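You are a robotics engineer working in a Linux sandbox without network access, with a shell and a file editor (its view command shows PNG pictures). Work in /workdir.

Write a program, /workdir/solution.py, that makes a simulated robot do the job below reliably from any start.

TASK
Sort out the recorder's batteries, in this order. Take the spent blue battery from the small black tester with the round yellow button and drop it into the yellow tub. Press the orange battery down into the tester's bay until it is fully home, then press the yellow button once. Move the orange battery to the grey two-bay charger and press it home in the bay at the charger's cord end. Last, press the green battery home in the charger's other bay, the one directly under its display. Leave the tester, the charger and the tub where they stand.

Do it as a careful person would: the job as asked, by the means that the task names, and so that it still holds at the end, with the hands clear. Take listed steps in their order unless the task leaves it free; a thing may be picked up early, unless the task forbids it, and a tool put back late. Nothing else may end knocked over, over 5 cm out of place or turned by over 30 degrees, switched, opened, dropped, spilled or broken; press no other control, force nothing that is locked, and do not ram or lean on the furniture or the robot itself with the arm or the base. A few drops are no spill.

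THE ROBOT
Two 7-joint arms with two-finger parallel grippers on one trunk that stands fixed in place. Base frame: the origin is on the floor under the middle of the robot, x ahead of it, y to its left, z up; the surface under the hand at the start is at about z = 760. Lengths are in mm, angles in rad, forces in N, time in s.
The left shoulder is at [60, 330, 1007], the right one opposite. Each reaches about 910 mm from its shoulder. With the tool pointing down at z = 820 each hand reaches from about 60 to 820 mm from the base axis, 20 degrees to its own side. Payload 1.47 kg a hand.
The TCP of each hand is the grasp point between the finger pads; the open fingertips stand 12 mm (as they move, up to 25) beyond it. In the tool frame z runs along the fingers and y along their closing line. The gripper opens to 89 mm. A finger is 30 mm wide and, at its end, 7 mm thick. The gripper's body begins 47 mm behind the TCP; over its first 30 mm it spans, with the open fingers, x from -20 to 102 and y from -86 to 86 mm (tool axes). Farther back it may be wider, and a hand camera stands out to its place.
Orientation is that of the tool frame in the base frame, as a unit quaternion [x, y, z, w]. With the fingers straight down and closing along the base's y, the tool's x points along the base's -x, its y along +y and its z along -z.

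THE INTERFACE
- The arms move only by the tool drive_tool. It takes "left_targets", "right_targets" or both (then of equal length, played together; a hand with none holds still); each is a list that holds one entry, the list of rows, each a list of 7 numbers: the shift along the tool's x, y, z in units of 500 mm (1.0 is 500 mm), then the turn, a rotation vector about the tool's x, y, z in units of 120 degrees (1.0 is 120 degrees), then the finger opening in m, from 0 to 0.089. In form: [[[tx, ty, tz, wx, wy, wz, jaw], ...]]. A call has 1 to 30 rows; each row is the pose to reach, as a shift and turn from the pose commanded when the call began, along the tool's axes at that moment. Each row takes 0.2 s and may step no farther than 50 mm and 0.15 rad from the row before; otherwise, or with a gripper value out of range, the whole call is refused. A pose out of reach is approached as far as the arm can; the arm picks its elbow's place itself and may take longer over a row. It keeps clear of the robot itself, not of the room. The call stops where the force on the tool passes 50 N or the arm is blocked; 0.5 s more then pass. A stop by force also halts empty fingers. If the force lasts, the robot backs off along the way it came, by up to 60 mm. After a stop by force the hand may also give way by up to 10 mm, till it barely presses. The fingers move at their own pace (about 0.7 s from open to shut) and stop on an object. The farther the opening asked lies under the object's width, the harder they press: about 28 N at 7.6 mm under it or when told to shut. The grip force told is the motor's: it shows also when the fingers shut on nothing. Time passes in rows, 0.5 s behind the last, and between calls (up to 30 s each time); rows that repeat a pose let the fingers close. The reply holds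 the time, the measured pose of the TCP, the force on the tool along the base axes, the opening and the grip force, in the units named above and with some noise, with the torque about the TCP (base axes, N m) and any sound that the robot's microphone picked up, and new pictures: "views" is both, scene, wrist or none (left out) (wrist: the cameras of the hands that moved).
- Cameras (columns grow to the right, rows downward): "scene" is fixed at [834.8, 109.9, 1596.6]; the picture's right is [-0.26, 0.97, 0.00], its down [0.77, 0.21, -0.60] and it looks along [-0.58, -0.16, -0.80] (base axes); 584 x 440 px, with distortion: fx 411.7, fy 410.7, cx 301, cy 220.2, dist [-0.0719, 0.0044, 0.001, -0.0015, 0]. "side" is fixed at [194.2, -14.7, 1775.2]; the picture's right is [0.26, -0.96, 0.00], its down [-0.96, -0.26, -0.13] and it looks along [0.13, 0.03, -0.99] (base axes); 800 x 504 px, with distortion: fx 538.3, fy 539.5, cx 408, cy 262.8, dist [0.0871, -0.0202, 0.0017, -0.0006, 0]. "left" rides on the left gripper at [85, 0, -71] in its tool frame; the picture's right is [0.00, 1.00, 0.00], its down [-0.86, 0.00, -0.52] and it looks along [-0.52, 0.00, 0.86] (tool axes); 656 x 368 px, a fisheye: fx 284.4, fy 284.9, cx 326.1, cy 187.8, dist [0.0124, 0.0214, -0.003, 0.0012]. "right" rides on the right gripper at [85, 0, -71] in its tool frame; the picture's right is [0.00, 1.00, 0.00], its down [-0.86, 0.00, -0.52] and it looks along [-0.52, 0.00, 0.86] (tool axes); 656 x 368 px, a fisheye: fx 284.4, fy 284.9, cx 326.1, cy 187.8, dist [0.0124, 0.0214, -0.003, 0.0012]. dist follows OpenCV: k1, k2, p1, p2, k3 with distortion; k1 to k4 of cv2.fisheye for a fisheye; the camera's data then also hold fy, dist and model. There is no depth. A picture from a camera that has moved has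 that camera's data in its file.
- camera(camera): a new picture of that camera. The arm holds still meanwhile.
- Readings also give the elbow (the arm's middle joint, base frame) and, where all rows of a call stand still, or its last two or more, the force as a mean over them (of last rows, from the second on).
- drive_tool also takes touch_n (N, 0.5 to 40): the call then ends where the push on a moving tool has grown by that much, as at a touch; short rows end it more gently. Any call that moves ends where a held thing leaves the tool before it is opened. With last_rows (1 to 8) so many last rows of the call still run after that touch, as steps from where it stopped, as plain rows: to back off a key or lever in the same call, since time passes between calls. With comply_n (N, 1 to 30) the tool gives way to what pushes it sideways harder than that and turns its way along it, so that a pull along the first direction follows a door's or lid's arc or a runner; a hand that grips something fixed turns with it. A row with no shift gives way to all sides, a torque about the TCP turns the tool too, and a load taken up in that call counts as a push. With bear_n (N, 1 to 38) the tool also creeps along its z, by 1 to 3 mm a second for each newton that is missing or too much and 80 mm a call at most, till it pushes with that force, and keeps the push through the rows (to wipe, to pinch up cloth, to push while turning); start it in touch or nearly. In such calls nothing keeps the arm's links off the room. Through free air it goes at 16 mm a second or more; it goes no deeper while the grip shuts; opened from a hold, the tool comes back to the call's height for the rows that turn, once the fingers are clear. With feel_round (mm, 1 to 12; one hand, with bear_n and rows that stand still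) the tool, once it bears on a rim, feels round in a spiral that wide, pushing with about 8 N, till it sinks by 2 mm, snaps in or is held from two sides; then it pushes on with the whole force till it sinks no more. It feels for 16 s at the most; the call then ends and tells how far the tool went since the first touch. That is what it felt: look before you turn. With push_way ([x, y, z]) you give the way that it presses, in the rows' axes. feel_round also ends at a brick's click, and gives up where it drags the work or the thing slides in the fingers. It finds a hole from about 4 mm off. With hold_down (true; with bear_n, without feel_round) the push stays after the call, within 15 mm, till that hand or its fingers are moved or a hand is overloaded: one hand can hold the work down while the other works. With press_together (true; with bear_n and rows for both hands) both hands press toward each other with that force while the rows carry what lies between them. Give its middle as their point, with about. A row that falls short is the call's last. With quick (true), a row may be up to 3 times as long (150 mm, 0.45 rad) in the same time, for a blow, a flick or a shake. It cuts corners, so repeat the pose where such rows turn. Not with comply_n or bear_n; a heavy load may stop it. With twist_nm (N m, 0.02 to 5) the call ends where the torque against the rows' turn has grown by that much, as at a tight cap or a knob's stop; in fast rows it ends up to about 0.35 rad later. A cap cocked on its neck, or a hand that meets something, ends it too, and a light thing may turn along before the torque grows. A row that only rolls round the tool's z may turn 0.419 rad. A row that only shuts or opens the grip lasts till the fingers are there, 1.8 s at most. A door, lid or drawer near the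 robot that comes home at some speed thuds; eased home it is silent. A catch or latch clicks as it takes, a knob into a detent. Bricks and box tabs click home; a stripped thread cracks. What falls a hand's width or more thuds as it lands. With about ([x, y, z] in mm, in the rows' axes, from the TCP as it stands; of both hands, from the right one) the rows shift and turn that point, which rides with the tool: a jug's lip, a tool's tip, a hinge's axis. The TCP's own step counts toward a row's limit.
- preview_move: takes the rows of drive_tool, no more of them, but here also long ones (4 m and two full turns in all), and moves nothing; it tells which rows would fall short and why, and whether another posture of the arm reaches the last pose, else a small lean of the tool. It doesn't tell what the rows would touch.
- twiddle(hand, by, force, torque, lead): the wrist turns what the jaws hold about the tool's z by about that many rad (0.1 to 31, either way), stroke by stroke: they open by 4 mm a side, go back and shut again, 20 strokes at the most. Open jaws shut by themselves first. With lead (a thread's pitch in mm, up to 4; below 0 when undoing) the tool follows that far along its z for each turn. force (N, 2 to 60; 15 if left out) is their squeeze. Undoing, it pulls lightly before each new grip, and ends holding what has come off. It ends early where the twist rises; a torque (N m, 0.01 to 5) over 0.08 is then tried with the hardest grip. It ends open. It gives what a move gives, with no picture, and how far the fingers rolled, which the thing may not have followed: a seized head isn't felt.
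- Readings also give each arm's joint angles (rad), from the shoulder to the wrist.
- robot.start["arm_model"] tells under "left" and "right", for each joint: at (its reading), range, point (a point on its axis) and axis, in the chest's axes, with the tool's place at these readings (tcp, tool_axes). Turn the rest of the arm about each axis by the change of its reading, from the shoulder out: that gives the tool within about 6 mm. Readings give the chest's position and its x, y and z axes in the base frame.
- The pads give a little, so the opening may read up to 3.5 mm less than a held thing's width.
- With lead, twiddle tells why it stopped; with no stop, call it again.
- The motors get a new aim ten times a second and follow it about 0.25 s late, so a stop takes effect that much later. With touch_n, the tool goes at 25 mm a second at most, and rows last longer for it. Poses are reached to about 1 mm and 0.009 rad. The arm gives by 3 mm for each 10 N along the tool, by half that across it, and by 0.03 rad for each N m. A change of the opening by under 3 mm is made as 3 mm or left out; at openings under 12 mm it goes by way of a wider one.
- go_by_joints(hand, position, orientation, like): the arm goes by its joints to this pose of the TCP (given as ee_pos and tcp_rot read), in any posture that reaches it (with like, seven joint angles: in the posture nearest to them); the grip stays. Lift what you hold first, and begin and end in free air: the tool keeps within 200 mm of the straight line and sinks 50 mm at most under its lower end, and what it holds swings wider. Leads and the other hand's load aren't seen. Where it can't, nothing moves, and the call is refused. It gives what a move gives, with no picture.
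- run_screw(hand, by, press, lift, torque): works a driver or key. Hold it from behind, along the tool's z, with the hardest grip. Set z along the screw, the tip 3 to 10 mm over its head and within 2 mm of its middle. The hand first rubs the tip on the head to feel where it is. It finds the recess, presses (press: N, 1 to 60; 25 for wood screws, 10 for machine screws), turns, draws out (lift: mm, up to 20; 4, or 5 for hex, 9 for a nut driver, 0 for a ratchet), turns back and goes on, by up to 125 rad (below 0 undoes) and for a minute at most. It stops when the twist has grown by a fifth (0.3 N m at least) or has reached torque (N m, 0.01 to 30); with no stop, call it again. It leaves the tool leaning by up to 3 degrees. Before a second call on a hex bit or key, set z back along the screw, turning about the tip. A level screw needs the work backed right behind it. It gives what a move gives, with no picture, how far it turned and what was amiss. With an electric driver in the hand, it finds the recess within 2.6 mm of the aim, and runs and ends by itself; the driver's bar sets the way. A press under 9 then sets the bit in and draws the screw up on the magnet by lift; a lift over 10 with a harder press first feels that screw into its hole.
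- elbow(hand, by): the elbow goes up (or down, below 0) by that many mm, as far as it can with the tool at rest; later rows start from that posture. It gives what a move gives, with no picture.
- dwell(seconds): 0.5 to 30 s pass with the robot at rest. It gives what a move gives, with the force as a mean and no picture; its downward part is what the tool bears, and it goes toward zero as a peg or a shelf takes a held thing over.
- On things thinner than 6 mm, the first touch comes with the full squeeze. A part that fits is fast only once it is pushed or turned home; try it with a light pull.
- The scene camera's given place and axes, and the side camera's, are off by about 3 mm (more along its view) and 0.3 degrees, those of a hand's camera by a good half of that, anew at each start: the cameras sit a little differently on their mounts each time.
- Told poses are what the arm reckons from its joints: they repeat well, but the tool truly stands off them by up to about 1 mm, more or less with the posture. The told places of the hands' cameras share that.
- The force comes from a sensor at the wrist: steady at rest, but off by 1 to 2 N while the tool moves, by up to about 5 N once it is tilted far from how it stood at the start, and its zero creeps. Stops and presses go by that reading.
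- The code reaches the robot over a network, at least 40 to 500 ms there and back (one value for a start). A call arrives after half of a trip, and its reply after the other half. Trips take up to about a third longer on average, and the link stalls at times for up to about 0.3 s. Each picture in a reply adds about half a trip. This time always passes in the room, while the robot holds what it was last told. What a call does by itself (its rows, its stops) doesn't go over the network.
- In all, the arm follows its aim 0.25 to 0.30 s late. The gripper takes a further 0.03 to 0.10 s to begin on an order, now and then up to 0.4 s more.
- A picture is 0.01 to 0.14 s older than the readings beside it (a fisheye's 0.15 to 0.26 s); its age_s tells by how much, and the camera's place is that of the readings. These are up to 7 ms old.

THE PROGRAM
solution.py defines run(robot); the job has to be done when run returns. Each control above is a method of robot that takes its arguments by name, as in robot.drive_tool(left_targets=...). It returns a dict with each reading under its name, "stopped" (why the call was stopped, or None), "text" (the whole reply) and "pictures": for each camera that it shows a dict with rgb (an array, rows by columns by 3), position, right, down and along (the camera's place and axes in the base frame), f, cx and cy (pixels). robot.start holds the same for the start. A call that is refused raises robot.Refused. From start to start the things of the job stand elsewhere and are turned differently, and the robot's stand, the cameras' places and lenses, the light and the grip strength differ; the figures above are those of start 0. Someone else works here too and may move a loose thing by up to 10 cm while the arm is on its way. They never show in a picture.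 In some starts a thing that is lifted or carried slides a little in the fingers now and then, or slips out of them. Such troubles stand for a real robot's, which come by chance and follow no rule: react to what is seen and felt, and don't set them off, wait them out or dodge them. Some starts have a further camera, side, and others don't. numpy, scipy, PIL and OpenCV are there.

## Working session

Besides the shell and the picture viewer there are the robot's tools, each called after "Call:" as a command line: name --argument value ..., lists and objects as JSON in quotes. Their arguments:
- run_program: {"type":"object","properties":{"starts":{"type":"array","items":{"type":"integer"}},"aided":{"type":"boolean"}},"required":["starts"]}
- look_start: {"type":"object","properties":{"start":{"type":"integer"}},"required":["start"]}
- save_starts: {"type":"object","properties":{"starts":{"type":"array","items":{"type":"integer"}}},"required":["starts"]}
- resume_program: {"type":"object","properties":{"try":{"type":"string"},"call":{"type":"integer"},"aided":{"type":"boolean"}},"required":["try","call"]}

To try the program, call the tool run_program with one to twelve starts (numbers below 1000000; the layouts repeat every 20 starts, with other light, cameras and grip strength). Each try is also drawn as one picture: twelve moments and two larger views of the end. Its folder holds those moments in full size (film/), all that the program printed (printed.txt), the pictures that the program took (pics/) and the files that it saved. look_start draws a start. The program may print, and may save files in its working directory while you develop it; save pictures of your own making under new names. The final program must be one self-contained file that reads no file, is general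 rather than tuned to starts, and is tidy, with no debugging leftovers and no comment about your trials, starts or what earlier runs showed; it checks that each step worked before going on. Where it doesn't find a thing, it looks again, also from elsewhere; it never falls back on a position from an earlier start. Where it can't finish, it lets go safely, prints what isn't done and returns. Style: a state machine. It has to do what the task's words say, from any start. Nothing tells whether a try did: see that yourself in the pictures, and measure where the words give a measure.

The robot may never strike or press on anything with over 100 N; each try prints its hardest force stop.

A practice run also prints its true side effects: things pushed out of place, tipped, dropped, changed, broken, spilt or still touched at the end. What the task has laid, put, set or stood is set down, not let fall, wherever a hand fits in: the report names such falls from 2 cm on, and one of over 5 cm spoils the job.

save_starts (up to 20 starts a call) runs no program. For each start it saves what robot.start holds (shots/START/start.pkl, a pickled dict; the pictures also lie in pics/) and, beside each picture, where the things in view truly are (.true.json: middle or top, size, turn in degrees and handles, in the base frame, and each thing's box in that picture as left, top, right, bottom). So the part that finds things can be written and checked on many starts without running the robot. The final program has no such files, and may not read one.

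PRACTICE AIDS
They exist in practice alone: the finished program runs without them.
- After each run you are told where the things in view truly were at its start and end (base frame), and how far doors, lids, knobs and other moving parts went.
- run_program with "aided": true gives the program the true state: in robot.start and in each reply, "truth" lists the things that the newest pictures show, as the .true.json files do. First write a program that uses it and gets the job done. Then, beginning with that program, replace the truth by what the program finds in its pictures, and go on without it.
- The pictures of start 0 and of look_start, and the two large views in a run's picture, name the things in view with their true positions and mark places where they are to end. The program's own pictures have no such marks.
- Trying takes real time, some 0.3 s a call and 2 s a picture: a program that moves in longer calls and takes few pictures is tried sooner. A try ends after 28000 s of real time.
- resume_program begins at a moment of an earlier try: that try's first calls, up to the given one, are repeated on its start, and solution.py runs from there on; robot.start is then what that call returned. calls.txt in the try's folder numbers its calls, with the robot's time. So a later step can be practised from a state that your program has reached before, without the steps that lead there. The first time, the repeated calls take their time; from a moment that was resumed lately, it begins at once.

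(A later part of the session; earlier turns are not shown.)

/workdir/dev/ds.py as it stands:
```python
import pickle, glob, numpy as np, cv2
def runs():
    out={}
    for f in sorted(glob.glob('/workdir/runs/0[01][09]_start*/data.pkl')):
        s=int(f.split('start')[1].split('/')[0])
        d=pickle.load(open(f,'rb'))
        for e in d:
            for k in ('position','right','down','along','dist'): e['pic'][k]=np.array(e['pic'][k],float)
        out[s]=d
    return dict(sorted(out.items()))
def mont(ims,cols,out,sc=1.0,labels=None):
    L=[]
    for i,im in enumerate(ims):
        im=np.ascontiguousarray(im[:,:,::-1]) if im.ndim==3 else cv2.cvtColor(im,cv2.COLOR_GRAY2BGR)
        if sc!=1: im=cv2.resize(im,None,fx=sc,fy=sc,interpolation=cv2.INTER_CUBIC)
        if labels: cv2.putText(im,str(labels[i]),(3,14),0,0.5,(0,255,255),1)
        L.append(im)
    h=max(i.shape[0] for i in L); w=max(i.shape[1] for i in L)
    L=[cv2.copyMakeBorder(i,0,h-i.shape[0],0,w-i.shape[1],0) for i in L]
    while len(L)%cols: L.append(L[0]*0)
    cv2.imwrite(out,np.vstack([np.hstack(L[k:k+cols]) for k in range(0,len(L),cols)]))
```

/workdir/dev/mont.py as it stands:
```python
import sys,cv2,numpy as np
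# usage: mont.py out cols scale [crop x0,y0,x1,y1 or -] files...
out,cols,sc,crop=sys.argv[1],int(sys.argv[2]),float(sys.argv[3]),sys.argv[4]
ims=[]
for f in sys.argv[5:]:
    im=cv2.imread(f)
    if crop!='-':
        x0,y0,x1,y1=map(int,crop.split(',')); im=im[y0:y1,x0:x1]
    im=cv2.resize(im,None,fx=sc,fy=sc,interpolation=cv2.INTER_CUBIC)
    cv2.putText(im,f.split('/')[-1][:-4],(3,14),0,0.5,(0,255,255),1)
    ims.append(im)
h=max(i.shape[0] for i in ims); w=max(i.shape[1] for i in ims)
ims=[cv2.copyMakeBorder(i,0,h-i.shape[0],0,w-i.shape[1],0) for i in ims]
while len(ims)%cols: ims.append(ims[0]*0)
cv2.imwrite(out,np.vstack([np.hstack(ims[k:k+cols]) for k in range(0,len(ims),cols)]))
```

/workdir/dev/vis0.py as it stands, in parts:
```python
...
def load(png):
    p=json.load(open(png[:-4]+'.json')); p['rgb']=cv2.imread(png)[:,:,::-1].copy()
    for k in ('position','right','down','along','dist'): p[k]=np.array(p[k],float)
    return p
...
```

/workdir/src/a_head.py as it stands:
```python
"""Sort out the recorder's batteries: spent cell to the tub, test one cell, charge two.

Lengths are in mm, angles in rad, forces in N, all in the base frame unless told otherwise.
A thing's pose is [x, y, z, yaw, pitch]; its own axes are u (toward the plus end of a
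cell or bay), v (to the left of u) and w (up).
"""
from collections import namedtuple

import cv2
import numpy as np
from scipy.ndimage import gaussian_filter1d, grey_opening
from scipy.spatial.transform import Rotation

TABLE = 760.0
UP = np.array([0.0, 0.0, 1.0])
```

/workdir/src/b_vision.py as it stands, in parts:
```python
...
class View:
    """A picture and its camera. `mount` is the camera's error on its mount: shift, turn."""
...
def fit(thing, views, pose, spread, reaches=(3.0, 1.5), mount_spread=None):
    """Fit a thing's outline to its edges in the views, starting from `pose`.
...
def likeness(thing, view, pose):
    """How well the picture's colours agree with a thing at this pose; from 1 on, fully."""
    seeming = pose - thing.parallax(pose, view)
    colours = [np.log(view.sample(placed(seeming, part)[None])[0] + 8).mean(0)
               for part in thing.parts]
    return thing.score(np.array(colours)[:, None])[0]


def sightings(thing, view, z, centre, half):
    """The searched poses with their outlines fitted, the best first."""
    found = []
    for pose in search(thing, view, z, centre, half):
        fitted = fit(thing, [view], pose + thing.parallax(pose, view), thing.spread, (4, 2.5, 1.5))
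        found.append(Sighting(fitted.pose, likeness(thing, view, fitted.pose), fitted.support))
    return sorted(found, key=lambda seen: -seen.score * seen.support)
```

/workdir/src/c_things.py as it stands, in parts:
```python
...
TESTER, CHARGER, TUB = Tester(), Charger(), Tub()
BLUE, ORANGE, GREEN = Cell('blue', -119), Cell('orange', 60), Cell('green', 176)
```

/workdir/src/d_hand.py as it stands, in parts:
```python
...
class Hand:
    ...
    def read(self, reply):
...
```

```bash
cd /workdir; ls runs; cat runs/012_start3/printed.txt | tail -20; cat runs/012_start3/calls.txt | tail -8; cat dev/e6.py; cat dev/lib1.py
```

```text
002_start0
003_start0
004_start0
005_start0
006_start0
007_start0
008_start0
009_start1
009_start2
010_start12
010_start13
010_start15
010_start16
010_start3
010_start4
010_start5
010_start6
010_start7
010_start8
011_start3
012_start3
dy 1 [ 0.  -0.4  0.1] [-0.2 -0.2  0. ]
dy 1.5 [-0.3 -0.4  0. ] [-0.4 -0.2  0.1]
dy 1 [0.4 0.8 0.1] [0.5 0.7 0.2]
dy 0.5 [ 0.  -0.2 -0.9] [-0.1 -0.1 -0.9]
dy 0 [ 0.2 -0.6  0.3] [ 0.1 -0.5  0.2]
dy -0.5 [0.1 0.  0.2] [0.1 0.  0.2]
Traceback (most recent call last):
  File "solution.py", line 600, in run
    H.move(st); V.append(H.look()); print('cal',H.position-st.position,H.joints,H.linkage.solve(st,H.joints))
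    ~~~~~~^^^^
  File "solution.py", line 572, in move
    self.follow(self.line(goal, step))
    ~~~~~~~~~~~^^^^^^^^^^^^^^^^^^^^^^^
  File "solution.py", line 568, in follow
    raise Trouble(f'the {self.side} arm fell short')
<run_path>.Trouble: the left arm fell short
64 68.6 s dwell
65 69.4 s drive_tool
66 70.5 s dwell
67 71.2 s drive_tool
68 72.3 s dwell
69 73.6 s drive_tool
70 77.0 s drive_tool
71 80.6 s drive_tool
def insert(A, c, yaw, ztouch):
    a = np.radians(yaw); u = np.array([np.cos(a), np.sin(a), 0])
    for d in (0, 0.9, -0.9, 1.8, -1.8):
        p = np.array([c[0], c[1], ztouch+4]) + d*u
        A.go(p, hold=2)
        A.go(p - [0,0,16], step=1, touch_n=2.5, tag=f'in {d}')
        if A.pos[2] < ztouch - 2: break
    A.pic(); A.show('rech', 'charger b')
    A.go(jaw=56, hold=3, tag='open'); A.pic(); A.show('rech')
    A.go([c[0], c[1], 836]); A.go(jaw=0); A.pic(); A.show('rech')
    A.go([c[0], c[1], 806], step=1, touch_n=2.5, tag='top')
    A.go(hold=10, bear_n=12, tag='bear'); 
    A.go(hold=10, bear_n=25, tag='bear'); 
    A.pic(); A.show('rech', 'battery charger')
    A.go([c[0], c[1], 850]); A.pic(); A.show('rech', 'battery charger')
def run(robot):
    R = Arm(robot, 'right'); R.jaw = 0; L = Arm(robot, 'left')
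    K = Kin(pickle.load(open('/workdir/shots/0/start.pkl','rb')), 'right') if 'arm_model' not in robot.start else Kin(robot.start, 'right')
    KL = Kin(pickle.load(open('/workdir/shots/0/start.pkl','rb')), 'left') if 'arm_model' not in robot.start else Kin(robot.start, 'left')
    R.rel([0,0,40])
    travel(R, K, [437, 48, 855], 184); R.pic()
    insert(R, [436.6, 48], 94, 819)
    R.go([437, 48, 950]); R.go([350, -300, 1050])
    travel(L, KL, [585, 117, 900], -24+90, jaw=66)
    L.go([585, 117, 830]); L.pic()
    L.go([585, 117, 767+ext(50)], touch_n=3, step=5)
    L.go(jaw=0, tag='shut'); L.pic(); L.show('rech')
    L.rel([0,0,65])
    travel(L, KL, [459, 50, 855], 184); L.pic()
    insert(L, [459.4, 49.6], 94, 816.5)
import numpy as np, cv2, pickle
from scipy.spatial.transform import Rotation as Rot

def down(yaw_deg, lean_deg=0.0):
    base = np.diag([-1.0, 1.0, -1.0])
    return Rot.from_euler('z', yaw_deg, degrees=True).as_matrix() @ base @ Rot.from_euler('y', lean_deg, degrees=True).as_matrix()
def ext(w):
    return 12 + np.sqrt(55.0**2 - (35.465 - (88.8 - w)/2)**2) - 42.04

class Arm:
    def __init__(s, robot, side):
        s.r = robot; s.side = side; s.take(robot.start); s.jaw = s.width; s.sync()
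    def take(s, rep):
        s.rep = rep
        s.pos = np.array(rep[s.side+'_ee_pos'], float)
        s.rot = Rot.from_quat(rep[s.side+'_tcp_rot']).as_matrix()
        s.force = np.array(rep[s.side+'_force'], float)
        s.width = rep[s.side+'_width']; s.grip = rep[s.side+'_grasp_force']
    def sync(s):
        s.cp = s.pos.copy(); s.cr = s.rot.copy()
    def row(s, p, R, jaw):
        d = s.cr.T @ (p - s.cp) / 500
        w = Rot.from_matrix(s.cr.T @ R).as_rotvec() / np.radians(120)
        return [*map(float, d), *map(float, w), float(np.clip(jaw/1000, 0, 0.089))]
    def log(s, tag, p=None):
        rep = s.rep
        e = Rot.from_matrix(s.rot @ s.cr.T).as_rotvec()
        print(f"[{rep['clock']:.1f}] {tag} {s.side} cmd {np.round(s.cp if p is None else p,1)} at {s.pos} er {np.round(e,3)} F {s.force} T {rep[s.side+'_wrist_torque']} w {s.width} g {s.grip} stop {(rep['stopped'] or '')[:70]}", [l for l in rep['text'].split('\n') if not l.startswith(('left','right_','right joints','chest','clock','stop'))])
    def go(s, p=None, R=None, jaw=None, step=40, turn=0.14, hold=0, tag='', **kw):
        p = s.cp.copy() if p is None else np.array(p, float); R = s.cr.copy() if R is None else R
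        if jaw is not None: s.jaw = jaw
        rv = Rot.from_matrix(s.cr.T @ R).as_rotvec()
        n = int(max(1, np.ceil(np.linalg.norm(p - s.cp)/step), np.ceil(np.linalg.norm(rv)/turn)))
        poses = [(s.cp + (p - s.cp)*k/n, s.cr @ Rot.from_rotvec(rv*k/n).as_matrix()) for k in range(1, n+1)] + [(p, R)]*hold
        while poses:
            ch, poses = poses[:24], poses[24:]
            if len(poses) <= 4: ch, poses = ch + poses, []
            rep = s.r.drive_tool(**{s.side+'_targets': [[s.row(a, b, s.jaw) for a, b in ch]]}, **kw)
            s.take(rep)
            if rep['stopped'] or 'out of reach' in rep['text'] or 'bear_n' in kw:
                s.sync(); break
            s.cp, s.cr = ch[-1][0].copy(), ch[-1][1].copy()
        s.log(tag, p)
        return rep
    def rel(s, d, **kw):
        return s.go(s.cp + np.array(d, float), **kw)
    def joints(s, p, R, like=None):
        kw = {} if like is None else dict(like=list(like))
        rep = s.r.go_by_joints(hand=s.side, position=[float(x) for x in p], orientation=[float(x) for x in Rot.from_matrix(R).as_quat()], **kw)
        s.take(rep); s.cp = np.array(p, float); s.cr = R.copy(); s.log('joints'); print(rep[s.side+'_joint angles'])
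    def dwell(s, t, tag='dwell'):
        s.take(s.r.dwell(seconds=t)); s.log(tag)
    def pic(s, cam=None):
        cam = cam or s.side
        rep = s.r.camera(camera=cam)
        s.seen = rep.get('truth')
        return rep['pictures'][cam]
    def show(s, *names):
        for t in s.seen or []:
            if any(n in t['name'] for n in names): print('     ', {k: v for k, v in t.items() if k not in ('box','size','handles','moves','axis')})
def truth(rep, name):
    return [t for t in rep['truth'] if t['name'] == name]
def yaw_of(R):
    return np.degrees(np.arctan2(R[1,1], R[0,1])) - 90
def travel(A, K, p, yaw, lean=0, **kw):
    q0 = np.array(A.rep[A.side+'_joint angles'])
    y0 = yaw_of(A.cr)
    q = K.ik(np.array(p, float), down(yaw, lean), q0, q0[2])
    sgn = -1 if A.side == 'right' else 1
    q7 = (q[6] + np.pi) % (2*np.pi) - np.pi
    d = (yaw - y0 + 180) % 360 - 180
    d = min((d-360, d, d+360), key=lambda d: abs(q0[6] + sgn*np.radians(d) - q7))
    n = int(abs(d)//120) + 1; p0 = A.cp.copy()
    for k in range(1, n+1):
        A.go(p0 + (np.array(p)-p0)*k/n, down(y0 + d*k/n, lean*k/n), **kw)
    print('   q', A.rep[A.side+'_joint angles'])
```

View /workdir/start0/pics/000_scene.png

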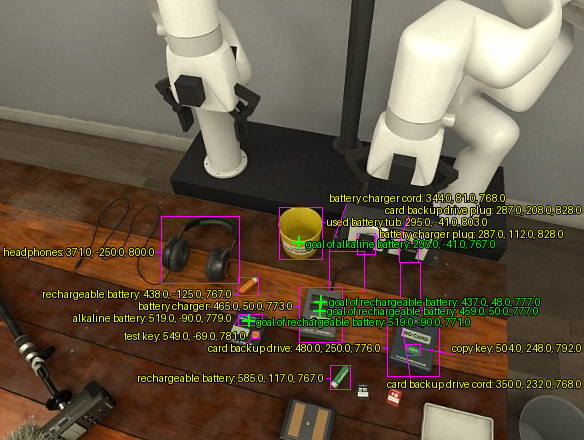

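View /workdir/start0/pics/000_side.png

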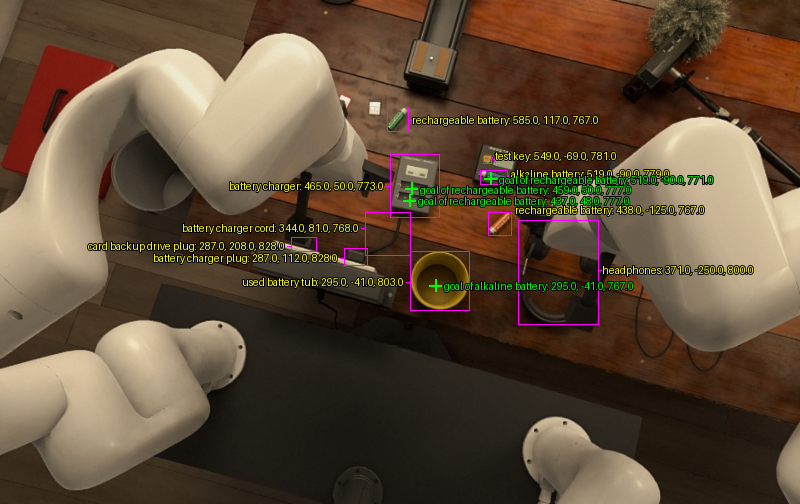

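```bash
cd /workdir/dev; cat e7.py; export OMP_NUM_THREADS=1; timeout 500 python t_search.py fixed tester charger orange green blue
```

```text
def run(robot):
    R = Arm(robot, 'right'); L = Arm(robot, 'left'); K = Kin(robot.start, 'right'); KL = Kin(robot.start, 'left')
    known = {}
    def note(tr):
        for t in tr or []:
            n = t['name']
            if n == 'rechargeable battery':
                n = 'orange' if t['centre'][1] < known['front charger bay']['top'][1] else 'green'
            known[n] = t
    note([t for t in robot.start['truth'] if 'rech' not in t['name']]); note(robot.start['truth'])
    data = []
    def snap(A, tag):
        p = A.pic(); note(A.seen)
        data.append(dict(tag=tag, side=A.side, pic=p, known=dict(known), seen=A.seen, pos=A.pos, rot=A.rot))
    def cam_over(A, K, xy, h, yaw, lean, **kw):
        Rm = down(yaw, lean)
        travel(A, K, np.array([xy[0], xy[1], 760+h]) - Rm @ [85, 0, -71], yaw, lean, **kw); A.sync()
    cam_over(L, KL, (600, 150), 300, 180, 25); snap(L, 'survey')
    L.go([330, 350, 1050], down(180))
    cam_over(R, K, (430, -130), 300, 180, 25); snap(R, 'survey')
    R.go(R.cp, down(180))
    t = known['tester bay']['top']
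    travel(R, K, [t[0], t[1], 880], 180, jaw=60); snap(R, 'testerH')
    t = known['tester bay']['top']
    travel(R, K, [t[0]+10, t[1], 835], 180); snap(R, 'testerA')
    travel(R, K, [t[0]-25, t[1], 880], 180); snap(R, 'testerC')
    travel(R, K, [t[0]+20, t[1], 850], 270); snap(R, 'testerB')
    travel(R, K, [t[0]+20, t[1], 850], 90); snap(R, 'testerD')
    R.go([t[0], t[1], 920])
    u = known['used battery tub']['centre']
    travel(R, K, [u[0]+60, u[1], 920], 180); snap(R, 'tubfar')
    u = known['used battery tub']['centre']
    travel(R, K, [u[0], u[1], 890], 180); snap(R, 'tub')
    for A, KK, n in ((R, K, 'orange'), (L, KL, 'green')):
        o = known[n]; c = o['centre']
        yaw = o['yaw'] + 90
        if abs((yaw - (15 if A is R else -15) + 180) % 360 - 180) < 40: yaw += 180
        A.go([A.cp[0], A.cp[1], max(920, A.cp[2])])
        travel(A, KK, [c[0], c[1], 900], yaw, jaw=60); snap(A, n+'H')
        c = known[n]['centre']
        A.go([c[0], c[1], 900]); A.go([c[0], c[1], 850], touch_n=3); snap(A, n+'L')
        A.go([c[0], c[1], 930])
        if A is R: travel(R, K, [330, -350, 1050], 180)
    t = known['front charger bay']['top']
    travel(L, KL, [t[0], t[1], 900], 184); snap(L, 'chargerH')
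    travel(L, KL, [t[0], t[1], 840], 184); snap(L, 'chargerA')
    travel(L, KL, [t[0]-35, t[1], 890], 184); snap(L, 'chargerC')
    travel(L, KL, [t[0]+5, t[1], 860], 274); snap(L, 'chargerB')
    travel(L, KL, [t[0]+5, t[1], 860], 94); snap(L, 'chargerD')
    pickle.dump(data, open('data.pkl', 'wb'))
tester 0.33s tp 79 [0.63 0.71 0.88 1.17] [1. 1. 1. 1.] miss 0 fp [(0.58, 0.5), (0.5, 0.56), (0.37, 0.69), (0.48, 0.5), (0.34, 0.69), (0.37, 0.62), (0.38, 0.56), (0.42, 0.5), (0.3, 0.69), (0.47, 0.44)]
   yaw err [(1.1, '19 left', 1.0), (1.1, '7 left', 1.0), (1.0, '15 right', 1.0), (0.9, '14 right', 1.0), (0.9, '6 left', 1.0), (0.8, '15 scene', 1.0)]
charger 0.78s tp 80 [0.93 1.22 1.22 1.24] [0.88 0.88 0.98 1.  ] miss 0 fp [(1.07, 0.38), (0.89, 0.45), (1.12, 0.33), (0.77, 0.48), (1.17, 0.31), (1.14, 0.31), (1.05, 0.33), (0.77, 0.45), (1.1, 0.31), (1.19, 0.29)]
   yaw err [(1.0, '19 left', 0.98), (0.6, '13 scene', 0.93), (0.5, '18 scene', 0.9), (0.5, '15 scene', 0.88), (0.5, '10 left', 1.0), (0.4, '14 scene', 0.88)]
orange 0.76s tp 78 [0.76 0.95 1.2  1.23] [0.82 0.91 1.   1.  ] miss 0 fp [(1.07, 0.64), (0.9, 0.73), (1.16, 0.55), (1.16, 0.55), (1.11, 0.55), (1.11, 0.55), (0.66, 0.91), (0.81, 0.73), (1.06, 0.55), (0.9, 0.64)]
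   yaw err [(2.3, '15 scene', 1.0), (2.2, '2 left', 1.0), (2.1, '3 scene', 1.0), (2.1, '9 left', 1.0), (2.1, '0 right', 0.91), (2.0, '3 right', 1.0)]
green 0.73s tp 77 [0.24 0.54 0.78 1.02] [0.73 0.82 0.91 1.  ] miss 0 fp [(0.49, 0.45), (0.39, 0.55), (0.36, 0.55), (0.3, 0.64), (0.44, 0.36), (0.35, 0.45), (0.43, 0.36), (0.28, 0.55), (0.27, 0.55), (0.4, 0.36)]
   yaw err [(10.3, '10 side', 0.82), (6.4, '10 left', 0.91), (5.2, '5 left', 0.82), (3.2, '14 side', 0.73), (2.9, '6 scene', 0.91), (2.7, '1 right', 1.0)]
blue 0.61s tp 79 [0.23 0.65 0.98 1.17] [0.55 0.64 0.82 0.91] miss 0 fp [(0.72, 0.91), (0.53, 1.0), (0.39, 0.64), (0.33, 0.73), (0.47, 0.45), (0.33, 0.55), (0.3, 0.55), (0.36, 0.45), (0.24, 0.64), (0.21, 0.73)]
   yaw err [(13.8, '6 right', 0.55), (8.1, '19 right', 0.64), (7.9, '8 right', 0.64), (7.6, '7 right', 0.64), (5.7, '1 left', 1.0), (5.5, '19 scene', 1.0)]
```

```bash
cd /workdir; ls runs/005_start0/pics runs/007_start0/pics runs/008_start0/pics runs/003_start0/pics | grep -v json | tr '\n' ' '; grep -n "rech" runs/008_start0/printed.txt | tail -22 | cut -c1-200
```

```text
runs/003_start0/pics: 000_left.png 000_right.png 000_scene.png 000_side.png 018_left.png 024_left.png 028_right.png 032_left.png 033_right.png 038_left.png 039_right.png 050_left.png 051_right.png 054_left.png 055_right.png  runs/005_start0/pics: 000_left.png 000_right.png 000_scene.png 000_side.png 013_right.png 016_right.png 022_right.png 024_right.png 027_right.png 030_right.png 033_right.png 050_right.png  runs/007_start0/pics: 037_right.png 040_right.png 044_right.png 062_right.png 064_right.png 066_right.png 072_right.png 074_right.png 077_right.png 079_right.png 081_right.png 084_right.png 086_right.png 088_right.png 102_right.png  runs/008_start0/pics: 103_right.png 106_right.png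 110_right.png 112_right.png 115_right.png 120_right.png 123_right.png 129_left.png 132_left.png 136_left.png 140_left.png 142_left.png 145_left.png 150_left.png 152_left.png 6:      {'name': 'rechargeable battery', 'centre': [436.0, 49.0, 785.0], 'yaw': 94.0, 'tilt': 11, 'foot_top_z': [776.0, 793.0]}
8:      {'name': 'rechargeable battery', 'centre': [585.0, 117.0, 767.0], 'yaw': -24.0, 'tilt': 0, 'foot_top_z': [760.0, 774.0]}
11:      {'name': 'rechargeable battery', 'centre': [436.0, 49.0, 785.0], 'yaw': 94.0, 'tilt': 11, 'foot_top_z': [776.0, 793.0]}
12:      {'name': 'rechargeable battery', 'centre': [585.0, 117.0, 767.0], 'yaw': -24.0, 'tilt': 0, 'foot_top_z': [760.0, 774.0]}
15:      {'name': 'rechargeable battery', 'centre': [436.0, 49.0, 785.0], 'yaw': 94.0, 'tilt': 11, 'foot_top_z': [776.0, 793.0]}
16:      {'name': 'rechargeable battery', 'centre': [585.0, 117.0, 767.0], 'yaw': -24.0, 'tilt': 0, 'foot_top_z': [760.0, 774.0]}
20:      {'name': 'rechargeable battery', 'centre': [437.0, 49.0, 785.0], 'yaw': 94.0, 'tilt': 0, 'foot_top_z': [777.0, 792.0]}
21:      {'name': 'rechargeable battery', 'centre': [585.0, 117.0, 767.0], 'yaw': -24.0, 'tilt': 0, 'foot_top_z': [760.0, 774.0]}
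26:      {'name': 'rechargeable battery', 'centre': [436.0, 49.0, 785.0], 'yaw': 94.0, 'tilt': 11, 'foot_top_z': [776.0, 793.0]}
27:      {'name': 'rechargeable battery', 'centre': [585.0, 117.0, 767.0], 'yaw': -24.0, 'tilt': 0, 'foot_top_z': [760.0, 774.0]}
38:      {'name': 'rechargeable battery', 'centre': [436.0, 49.0, 785.0], 'yaw': 94.0, 'tilt': 11, 'foot_top_z': [776.0, 793.0]}
39:      {'name': 'rechargeable battery', 'centre': [584.0, 117.0, 767.0], 'yaw': -24.0, 'tilt': 0, 'foot_top_z': [760.0, 774.0]}
45:      {'name': 'rechargeable battery', 'centre': [436.0, 49.0, 785.0], 'yaw': 94.0, 'tilt': 11, 'foot_top_z': [776.0, 793.0]}
47:      {'name': 'rechargeable battery', 'centre': [459.0, 51.0, 786.0], 'yaw': 94.0, 'tilt': 0, 'foot_top_z': [779.0, 793.0]}
50:      {'name': 'rechargeable battery', 'centre': [436.0, 49.0, 785.0], 'yaw': 94.0, 'tilt': 11, 'foot_top_z': [776.0, 793.0]}
51:      {'name': 'rechargeable battery', 'centre': [458.0, 51.0, 785.0], 'yaw': 94.0, 'tilt': 11, 'foot_top_z': [776.0, 793.0]}
54:      {'name': 'rechargeable battery', 'centre': [436.0, 49.0, 785.0], 'yaw': 94.0, 'tilt': 11, 'foot_top_z': [776.0, 793.0]}
55:      {'name': 'rechargeable battery', 'centre': [458.0, 51.0, 785.0], 'yaw': 94.0, 'tilt': 11, 'foot_top_z': [776.0, 793.0]}
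59:      {'name': 'rechargeable battery', 'centre': [437.0, 48.0, 785.0], 'yaw': 94.0, 'tilt': 11, 'foot_top_z': [776.0, 793.0]}
60:      {'name': 'rechargeable battery', 'centre': [460.0, 49.0, 785.0], 'yaw': 94.0, 'tilt': 1, 'foot_top_z': [777.0, 792.0]}
65:      {'name': 'rechargeable battery', 'centre': [437.0, 48.0, 785.0], 'yaw': 94.0, 'tilt': 10, 'foot_top_z': [776.0, 793.0]}
66:      {'name': 'rechargeable battery', 'centre': [459.0, 50.0, 785.0], 'yaw': 94.0, 'tilt': 11, 'foot_top_z': [776.0, 793.0]}
```

View /workdir/v/s_orange.png

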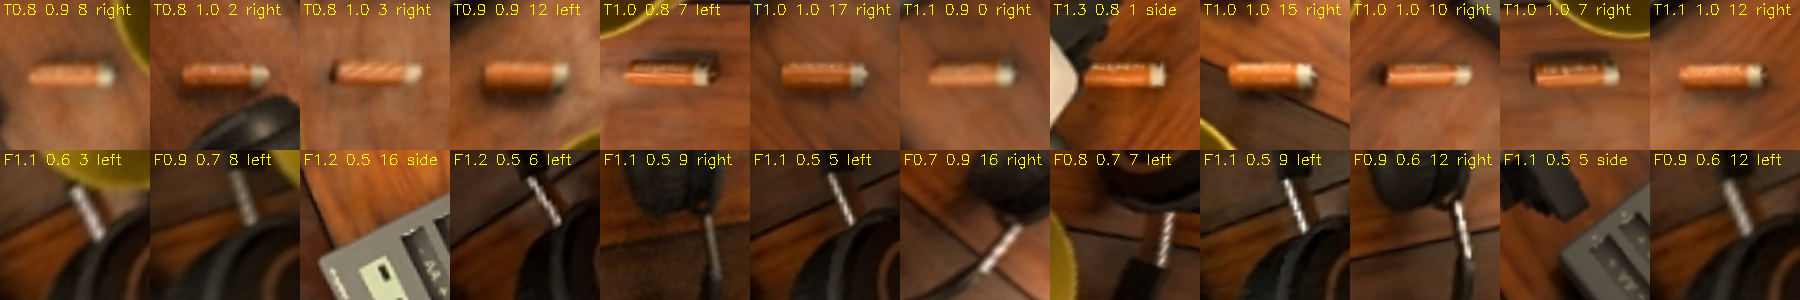

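```bash
cd /workdir/dev; export OMP_NUM_THREADS=1; timeout 500 python t_search.py hand orange; cp ../v/s_orange.png ../v/s_orange_hand.png; cd ..; python dev/mont.py v/held.png 3 0.8 - runs/005_start0/pics/027_right.png runs/005_start0/pics/033_right.png runs/003_start0/pics/055_right.png runs/008_start0/pics/136_left.png runs/008_start0/pics/140_left.png runs/008_start0/pics/152_left.png runs/007_start0/pics/088_right.png runs/005_start0/pics/016_right.png runs/008_start0/pics/106_right.png
```

```text
orange 0.28s tp 122 [0.88 1.05 1.23 1.24] [0.55 0.91 1.   1.  ] miss 3 fp [(0.97, 0.64), (0.89, 0.64), (1.17, 0.45), (0.95, 0.55), (1.13, 0.45), (1.12, 0.45), (1.09, 0.45), (0.9, 0.55), (1.07, 0.45), (1.07, 0.45)]
   yaw err [(11.6, '4 chargerH l', 0.55), (2.3, '13 chargerH l', 1.0), (2.2, '13 chargerC l', 1.0), (2.0, '2 orangeL r', 0.64), (1.8, '7 survey r', 1.0), (1.7, '2 survey r', 1.0)]
```

View /workdir/v/held.png

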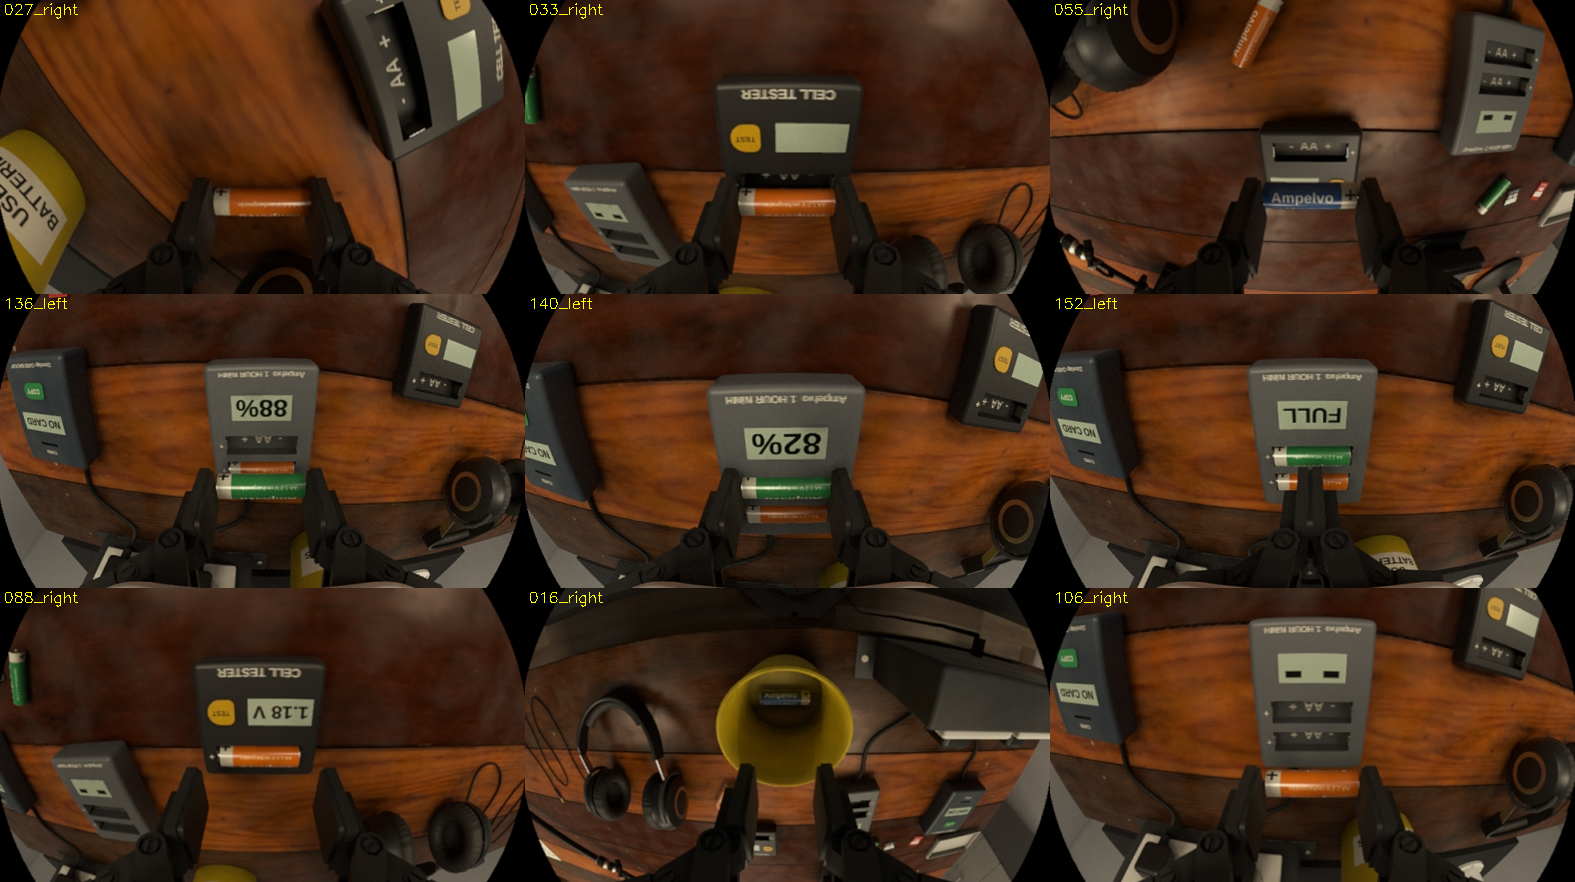

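```bash
cd /workdir/dev; cat > t_held.py <<'EOF'
from vis0 import load
import glob
exec(''.join(open('../src/'+f).read() for f in ('a_head.py','b_vision.py','c_things.py','d_hand.py')))
np.set_printoptions(precision=2,suppress=True,linewidth=200)
def tool(v):
    right,down,along=v.axes
    y=right; x=-0.857*down-0.515*along; z=np.cross(x,y)
    A=np.stack([x,y,z],1); return v.position-A@[85,0,-71],A
for f,c,s in (('005_start0/pics/027_right',ORANGE,-1),('005_start0/pics/030_right',ORANGE,-1),('005_start0/pics/033_right',ORANGE,-1),('003_start0/pics/055_right',BLUE,1),('008_start0/pics/136_left',GREEN,-1),('008_start0/pics/140_left',GREEN,-1),('008_start0/pics/106_right',ORANGE,-1)):
    v=View(load(f'../runs/{f}.png')); p,A=tool(v)
    for off in ([0,0,21],[0,0,25],[4,0,17],[-5,0,21],[5,0,26]):
        u=A[:,1]*s; pose=np.r_[p+A@off,np.arctan2(u[1],u[0]),0]
        g=fit(c,[v],pose,(4,4,4,.05,.05),(7,3,1.5))
        print(f,off,A.T@(g.pose[:3]-p),np.degrees(g.pose[3:]-pose[3:]),'%.2f %.2f'%(g.support,g.scatter),'%.2f'%likeness(c,v,g.pose))
for f in sorted(glob.glob('../runs/00[78]_start0/pics/*.png')):
    v=View(load(f)); print(f[8:],end=' ')
    for t,z,c in ((TESTER,780.8,(540,-90)),(CHARGER,787,(465,50)),(ORANGE,778.3 if '007' in f else 784.6,(519,-90) if '007' in f else (437,48)),(GREEN,784.6,(459,50))):
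        S=sightings(t,v,z,c,30)
        print('|',t.name[:3],*(['%.1f %.1f %.1f %.0f s%.2f %.2f'%(*S[0].pose[:3],np.degrees(S[0].pose[3]),S[0].score,S[0].support)] if S else ['-']),end=' ')
    print()
EOF
OMP_NUM_THREADS=1 python t_held.py
```

```text
005_start0/pics/027_right [0, 0, 21] [ 0.16 -0.53 16.63] [-0.33 -0.79] 0.91 0.21 1.26
005_start0/pics/027_right [0, 0, 25] [-7.57 -2.51 23.81] [-2.25  2.21] 0.82 0.39 1.26
005_start0/pics/027_right [4, 0, 17] [ 0.45 -0.48 16.32] [-0.5  -0.64] 0.91 0.19 1.26
005_start0/pics/027_right [-5, 0, 21] [-7.64 -2.55 23.84] [-2.   2.4] 0.91 0.23 1.25
005_start0/pics/027_right [5, 0, 26] [ 5.13 -0.12 18.03] [-1.17 -2.18] 0.45 0.04 0.15
005_start0/pics/030_right [0, 0, 21] [ 0.56 -0.5  15.92] [-1.28  0.7 ] 1.00 0.31 1.00
005_start0/pics/030_right [0, 0, 25] [ 2.71 -0.25 19.76] [-0.26 -0.73] 0.55 0.15 0.53
005_start0/pics/030_right [4, 0, 17] [ 0.31 -0.44 16.05] [-0.33  0.22] 0.91 0.15 1.01
005_start0/pics/030_right [-5, 0, 21] [ 0.16 -0.42 16.19] [ 0.19 -0.27] 0.91 0.12 1.01
005_start0/pics/030_right [5, 0, 26] [ 9.31  1.11 28.94] [0.17 0.13] 0.55 0.07 -2.74
005_start0/pics/033_right [0, 0, 21] [ 0.59 -0.47 16.07] [-1.13  0.4 ] 1.00 0.09 0.97
005_start0/pics/033_right [0, 0, 25] [ 0.49 -0.48 16.18] [-1.03  0.32] 1.00 0.09 0.98
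005_start0/pics/033_right [4, 0, 17] [ 0.63 -0.47 16.02] [-1.27  0.55] 1.00 0.09 0.97
005_start0/pics/033_right [-5, 0, 21] [ 0.54 -0.47 16.11] [-1.03  0.3 ] 1.00 0.08 0.98
005_start0/pics/033_right [5, 0, 26] [ 6.71 -0.45 22.01] [-1.37  1.12] 0.36 0.15 -0.73
003_start0/pics/055_right [0, 0, 21] [ 0.82  0.03 20.75] [-1.11 -0.25] 0.82 0.11 0.45
003_start0/pics/055_right [0, 0, 25] [-6.83  1.9  28.48] [1.1  1.77] 0.82 0.15 -0.03
003_start0/pics/055_right [4, 0, 17] [ 0.87  0.02 20.69] [-1.04 -0.21] 0.82 0.11 0.44
003_start0/pics/055_right [-5, 0, 21] [-0.45  0.37 21.95] [-0.47  0.38] 0.82 0.15 0.29
003_start0/pics/055_right [5, 0, 26] [-0.38  0.36 21.92] [-0.47  0.51] 0.82 0.14 0.30
008_start0/pics/136_left [0, 0, 21] [-1.44 -0.76 25.48] [0.95 1.83] 0.82 0.16 1.25
008_start0/pics/136_left [0, 0, 25] [-1.96 -0.77 26.34] [ 0.51 -0.41] 0.91 0.08 1.25
008_start0/pics/136_left [4, 0, 17] [-1.68 -0.72 26.06] [ 0.55 -0.42] 0.91 0.05 1.25
008_start0/pics/136_left [-5, 0, 21] [-2.3  -0.77 26.5 ] [ 1.38 -0.16] 0.82 0.11 1.24
008_start0/pics/136_left [5, 0, 26] [-1.83 -0.75 26.23] [ 0.5  -0.43] 0.91 0.07 1.25
008_start0/pics/140_left [0, 0, 21] [-3.38 -1.05 23.1 ] [-1.17  0.15] 0.73 0.21 1.10
008_start0/pics/140_left [0, 0, 25] [-4.07 -1.16 23.11] [-1.78 -0.23] 0.73 0.36 0.98
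008_start0/pics/140_left [4, 0, 17] [-3.56 -1.07 23.13] [-1.31  0.3 ] 0.73 0.11 1.05
008_start0/pics/140_left [-5, 0, 21] [-4.57 -1.07 22.76] [-1.1   0.79] 0.73 0.15 0.98
008_start0/pics/140_left [5, 0, 26] [ 5.64 -0.66 31.13] [ 2.12 -0.34] 0.73 0.08 -0.67
008_start0/pics/106_right [0, 0, 21] [ 1.17 -0.38 20.98] [-0.01 -0.71] 1.00 0.15 1.26
008_start0/pics/106_right [0, 0, 25] [ 1.13 -0.38 21.02] [ 0.13 -0.88] 0.91 0.14 1.26
008_start0/pics/106_right [4, 0, 17] [ 1.28 -0.41 20.85] [-0.4  -0.27] 1.00 0.14 1.26
008_start0/pics/106_right [-5, 0, 21] [ 1.1  -0.37 21.04] [ 0.16 -0.91] 0.91 0.13 1.26
008_start0/pics/106_right [5, 0, 26] [ 1.16 -0.38 20.98] [ 0.04 -0.77] 0.91 0.14 1.26
007_start0/pics/037_right.png | tes 541.3 -90.2 786.4 90 s1.24 1.00 | cha - | ora 508.0 -87.9 777.1 90 s0.95 0.73 | gre - 
007_start0/pics/040_right.png | tes 541.3 -90.2 786.4 89 s1.25 1.00 | cha - | ora 519.4 -89.9 784.5 90 s1.29 0.73 | gre - 
007_start0/pics/044_right.png | tes 541.1 -90.1 786.2 89 s1.24 1.00 | cha - | ora 519.9 -89.9 784.4 90 s1.29 1.00 | gre - 
007_start0/pics/062_right.png | tes 544.1 -88.4 786.4 89 s1.24 1.00 | cha - | ora 594.0 -49.2 774.2 -149 s0.75 0.27 | gre - 
007_start0/pics/064_right.png | tes 543.8 -88.0 785.8 90 s1.24 1.00 | cha - | ora 521.4 -87.6 783.7 90 s1.28 1.00 | gre - 
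007_start0/pics/066_right.png | tes 543.5 -88.4 785.9 90 s1.24 0.94 | cha - | ora 594.4 -110.1 778.6 -155 s0.40 0.27 | gre - 
007_start0/pics/072_right.png | tes 532.9 -113.7 780.6 157 s0.25 0.31 | cha - | ora 593.7 -126.5 775.3 170 s0.33 0.36 | gre - 
007_start0/pics/074_right.png | tes 533.7 -116.5 780.8 158 s0.40 0.44 | cha - | ora 596.5 -125.6 780.9 165 s0.55 0.27 | gre - 
007_start0/pics/077_right.png | tes 532.8 -114.7 781.6 151 s0.34 0.44 | cha - | ora 595.5 -126.5 779.0 162 s0.50 0.27 | gre - 
007_start0/pics/079_right.png | tes 533.6 -116.3 780.7 157 s0.28 0.38 | cha - | ora 593.4 -130.0 777.5 154 s0.49 0.27 | gre - 
007_start0/pics/081_right.png | tes 532.5 -114.9 781.6 150 s0.39 0.44 | cha - | ora 595.9 -125.9 779.5 165 s0.49 0.27 | gre - 
007_start0/pics/084_right.png | tes 536.0 -113.0 780.5 165 s0.14 0.31 | cha - | ora 584.0 -123.9 778.6 133 s0.35 0.36 | gre - 
007_start0/pics/086_right.png | tes 540.9 -88.9 785.3 89 s1.24 0.94 | cha - | ora 590.8 -112.2 776.3 -155 s0.52 0.27 | gre - 
007_start0/pics/088_right.png | tes 541.3 -89.1 785.7 89 s1.24 1.00 | cha - | ora 518.6 -88.6 783.1 89 s1.28 0.91 | gre - 
007_start0/pics/102_right.png | tes 541.6 -90.3 786.4 90 s1.24 1.00 | cha - | ora 508.6 -88.3 783.6 89 s0.74 0.64 | gre - 
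008_start0/pics/103_right.png | tes 541.5 -90.5 786.5 90 s1.24 1.00 | cha - | ora 519.3 -72.1 786.3 107 s-0.39 0.27 | gre - 
008_start0/pics/106_right.png | tes 542.3 -93.5 783.2 90 s-0.99 1.00 | cha 466.2 50.5 792.3 94 s1.20 0.95 | ora 438.2 10.4 780.0 15 s1.15 0.55 | gre 419.5 36.1 785.6 94 s0.14 0.55 
008_start0/pics/110_right.png | tes - | cha 452.2 45.9 785.8 -120 s0.51 0.31 | ora 435.7 49.2 790.1 94 s1.26 0.91 | gre 473.0 37.2 783.8 95 s-0.08 0.36 
008_start0/pics/112_right.png | tes - | cha 482.6 55.4 788.5 51 s0.37 0.29 | ora 435.6 49.0 789.9 94 s1.27 0.82 | gre 492.6 67.7 778.5 100 s-0.42 0.27 
008_start0/pics/115_right.png | tes - | cha 466.5 53.4 786.8 84 s0.75 0.12 | ora 436.0 49.2 789.5 95 s1.26 1.00 | gre 496.0 71.2 785.5 140 s0.02 0.36 
008_start0/pics/120_right.png | tes - | cha 486.1 54.7 789.7 70 s0.50 0.21 | ora 508.5 6.3 773.1 59 s0.78 0.36 | gre 470.5 39.9 789.2 93 s-0.05 0.45 
008_start0/pics/123_right.png | tes - | cha 463.5 50.5 787.0 128 s0.67 0.24 | ora 436.2 49.0 789.7 94 s1.26 1.00 | gre 484.9 37.1 783.6 -68 s-0.70 0.18 
008_start0/pics/129_left.png | tes - | cha - | ora 444.0 81.6 786.5 -3 s0.67 0.27 | gre 500.1 72.7 784.8 1 s0.02 0.18 
008_start0/pics/132_left.png | tes - | cha - | ora 534.4 56.9 785.1 157 s0.40 0.36 | gre 574.3 110.2 785.4 152 s-2.73 0.36 
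008_start0/pics/136_left.png | tes 539.9 -89.2 779.0 90 s1.17 1.00 | cha 480.7 56.4 786.8 68 s0.83 0.31 | ora 435.1 50.3 782.9 94 s0.89 0.91 | gre 419.8 60.9 788.3 112 s1.17 0.55 
008_start0/pics/140_left.png | tes - | cha 485.5 57.4 786.6 64 s0.68 0.24 | ora 434.3 49.8 782.8 100 s1.03 0.82 | gre 455.3 52.1 786.5 93 s1.05 0.73 
008_start0/pics/142_left.png | tes - | cha 485.3 57.8 786.8 65 s0.04 0.14 | ora 431.5 49.8 781.9 98 s1.23 0.64 | gre 452.2 51.9 783.5 94 s1.21 0.73 
008_start0/pics/145_left.png | tes - | cha 479.0 61.5 788.3 90 s0.36 0.40 | ora 496.0 85.3 794.0 -9 s0.77 0.36 | gre 456.6 52.0 782.7 94 s0.90 0.91 
008_start0/pics/150_left.png | tes - | cha 479.4 62.1 786.8 87 s0.54 0.24 | ora 526.6 47.1 789.2 -114 s0.46 0.36 | gre 512.2 43.3 786.2 -69 s0.20 0.45 
008_start0/pics/152_left.png | tes - | cha 465.7 65.1 787.8 85 s0.10 0.19 | ora 450.9 15.6 787.9 172 s0.67 0.45 | gre 456.6 51.1 782.8 94 s1.15 1.00 
```

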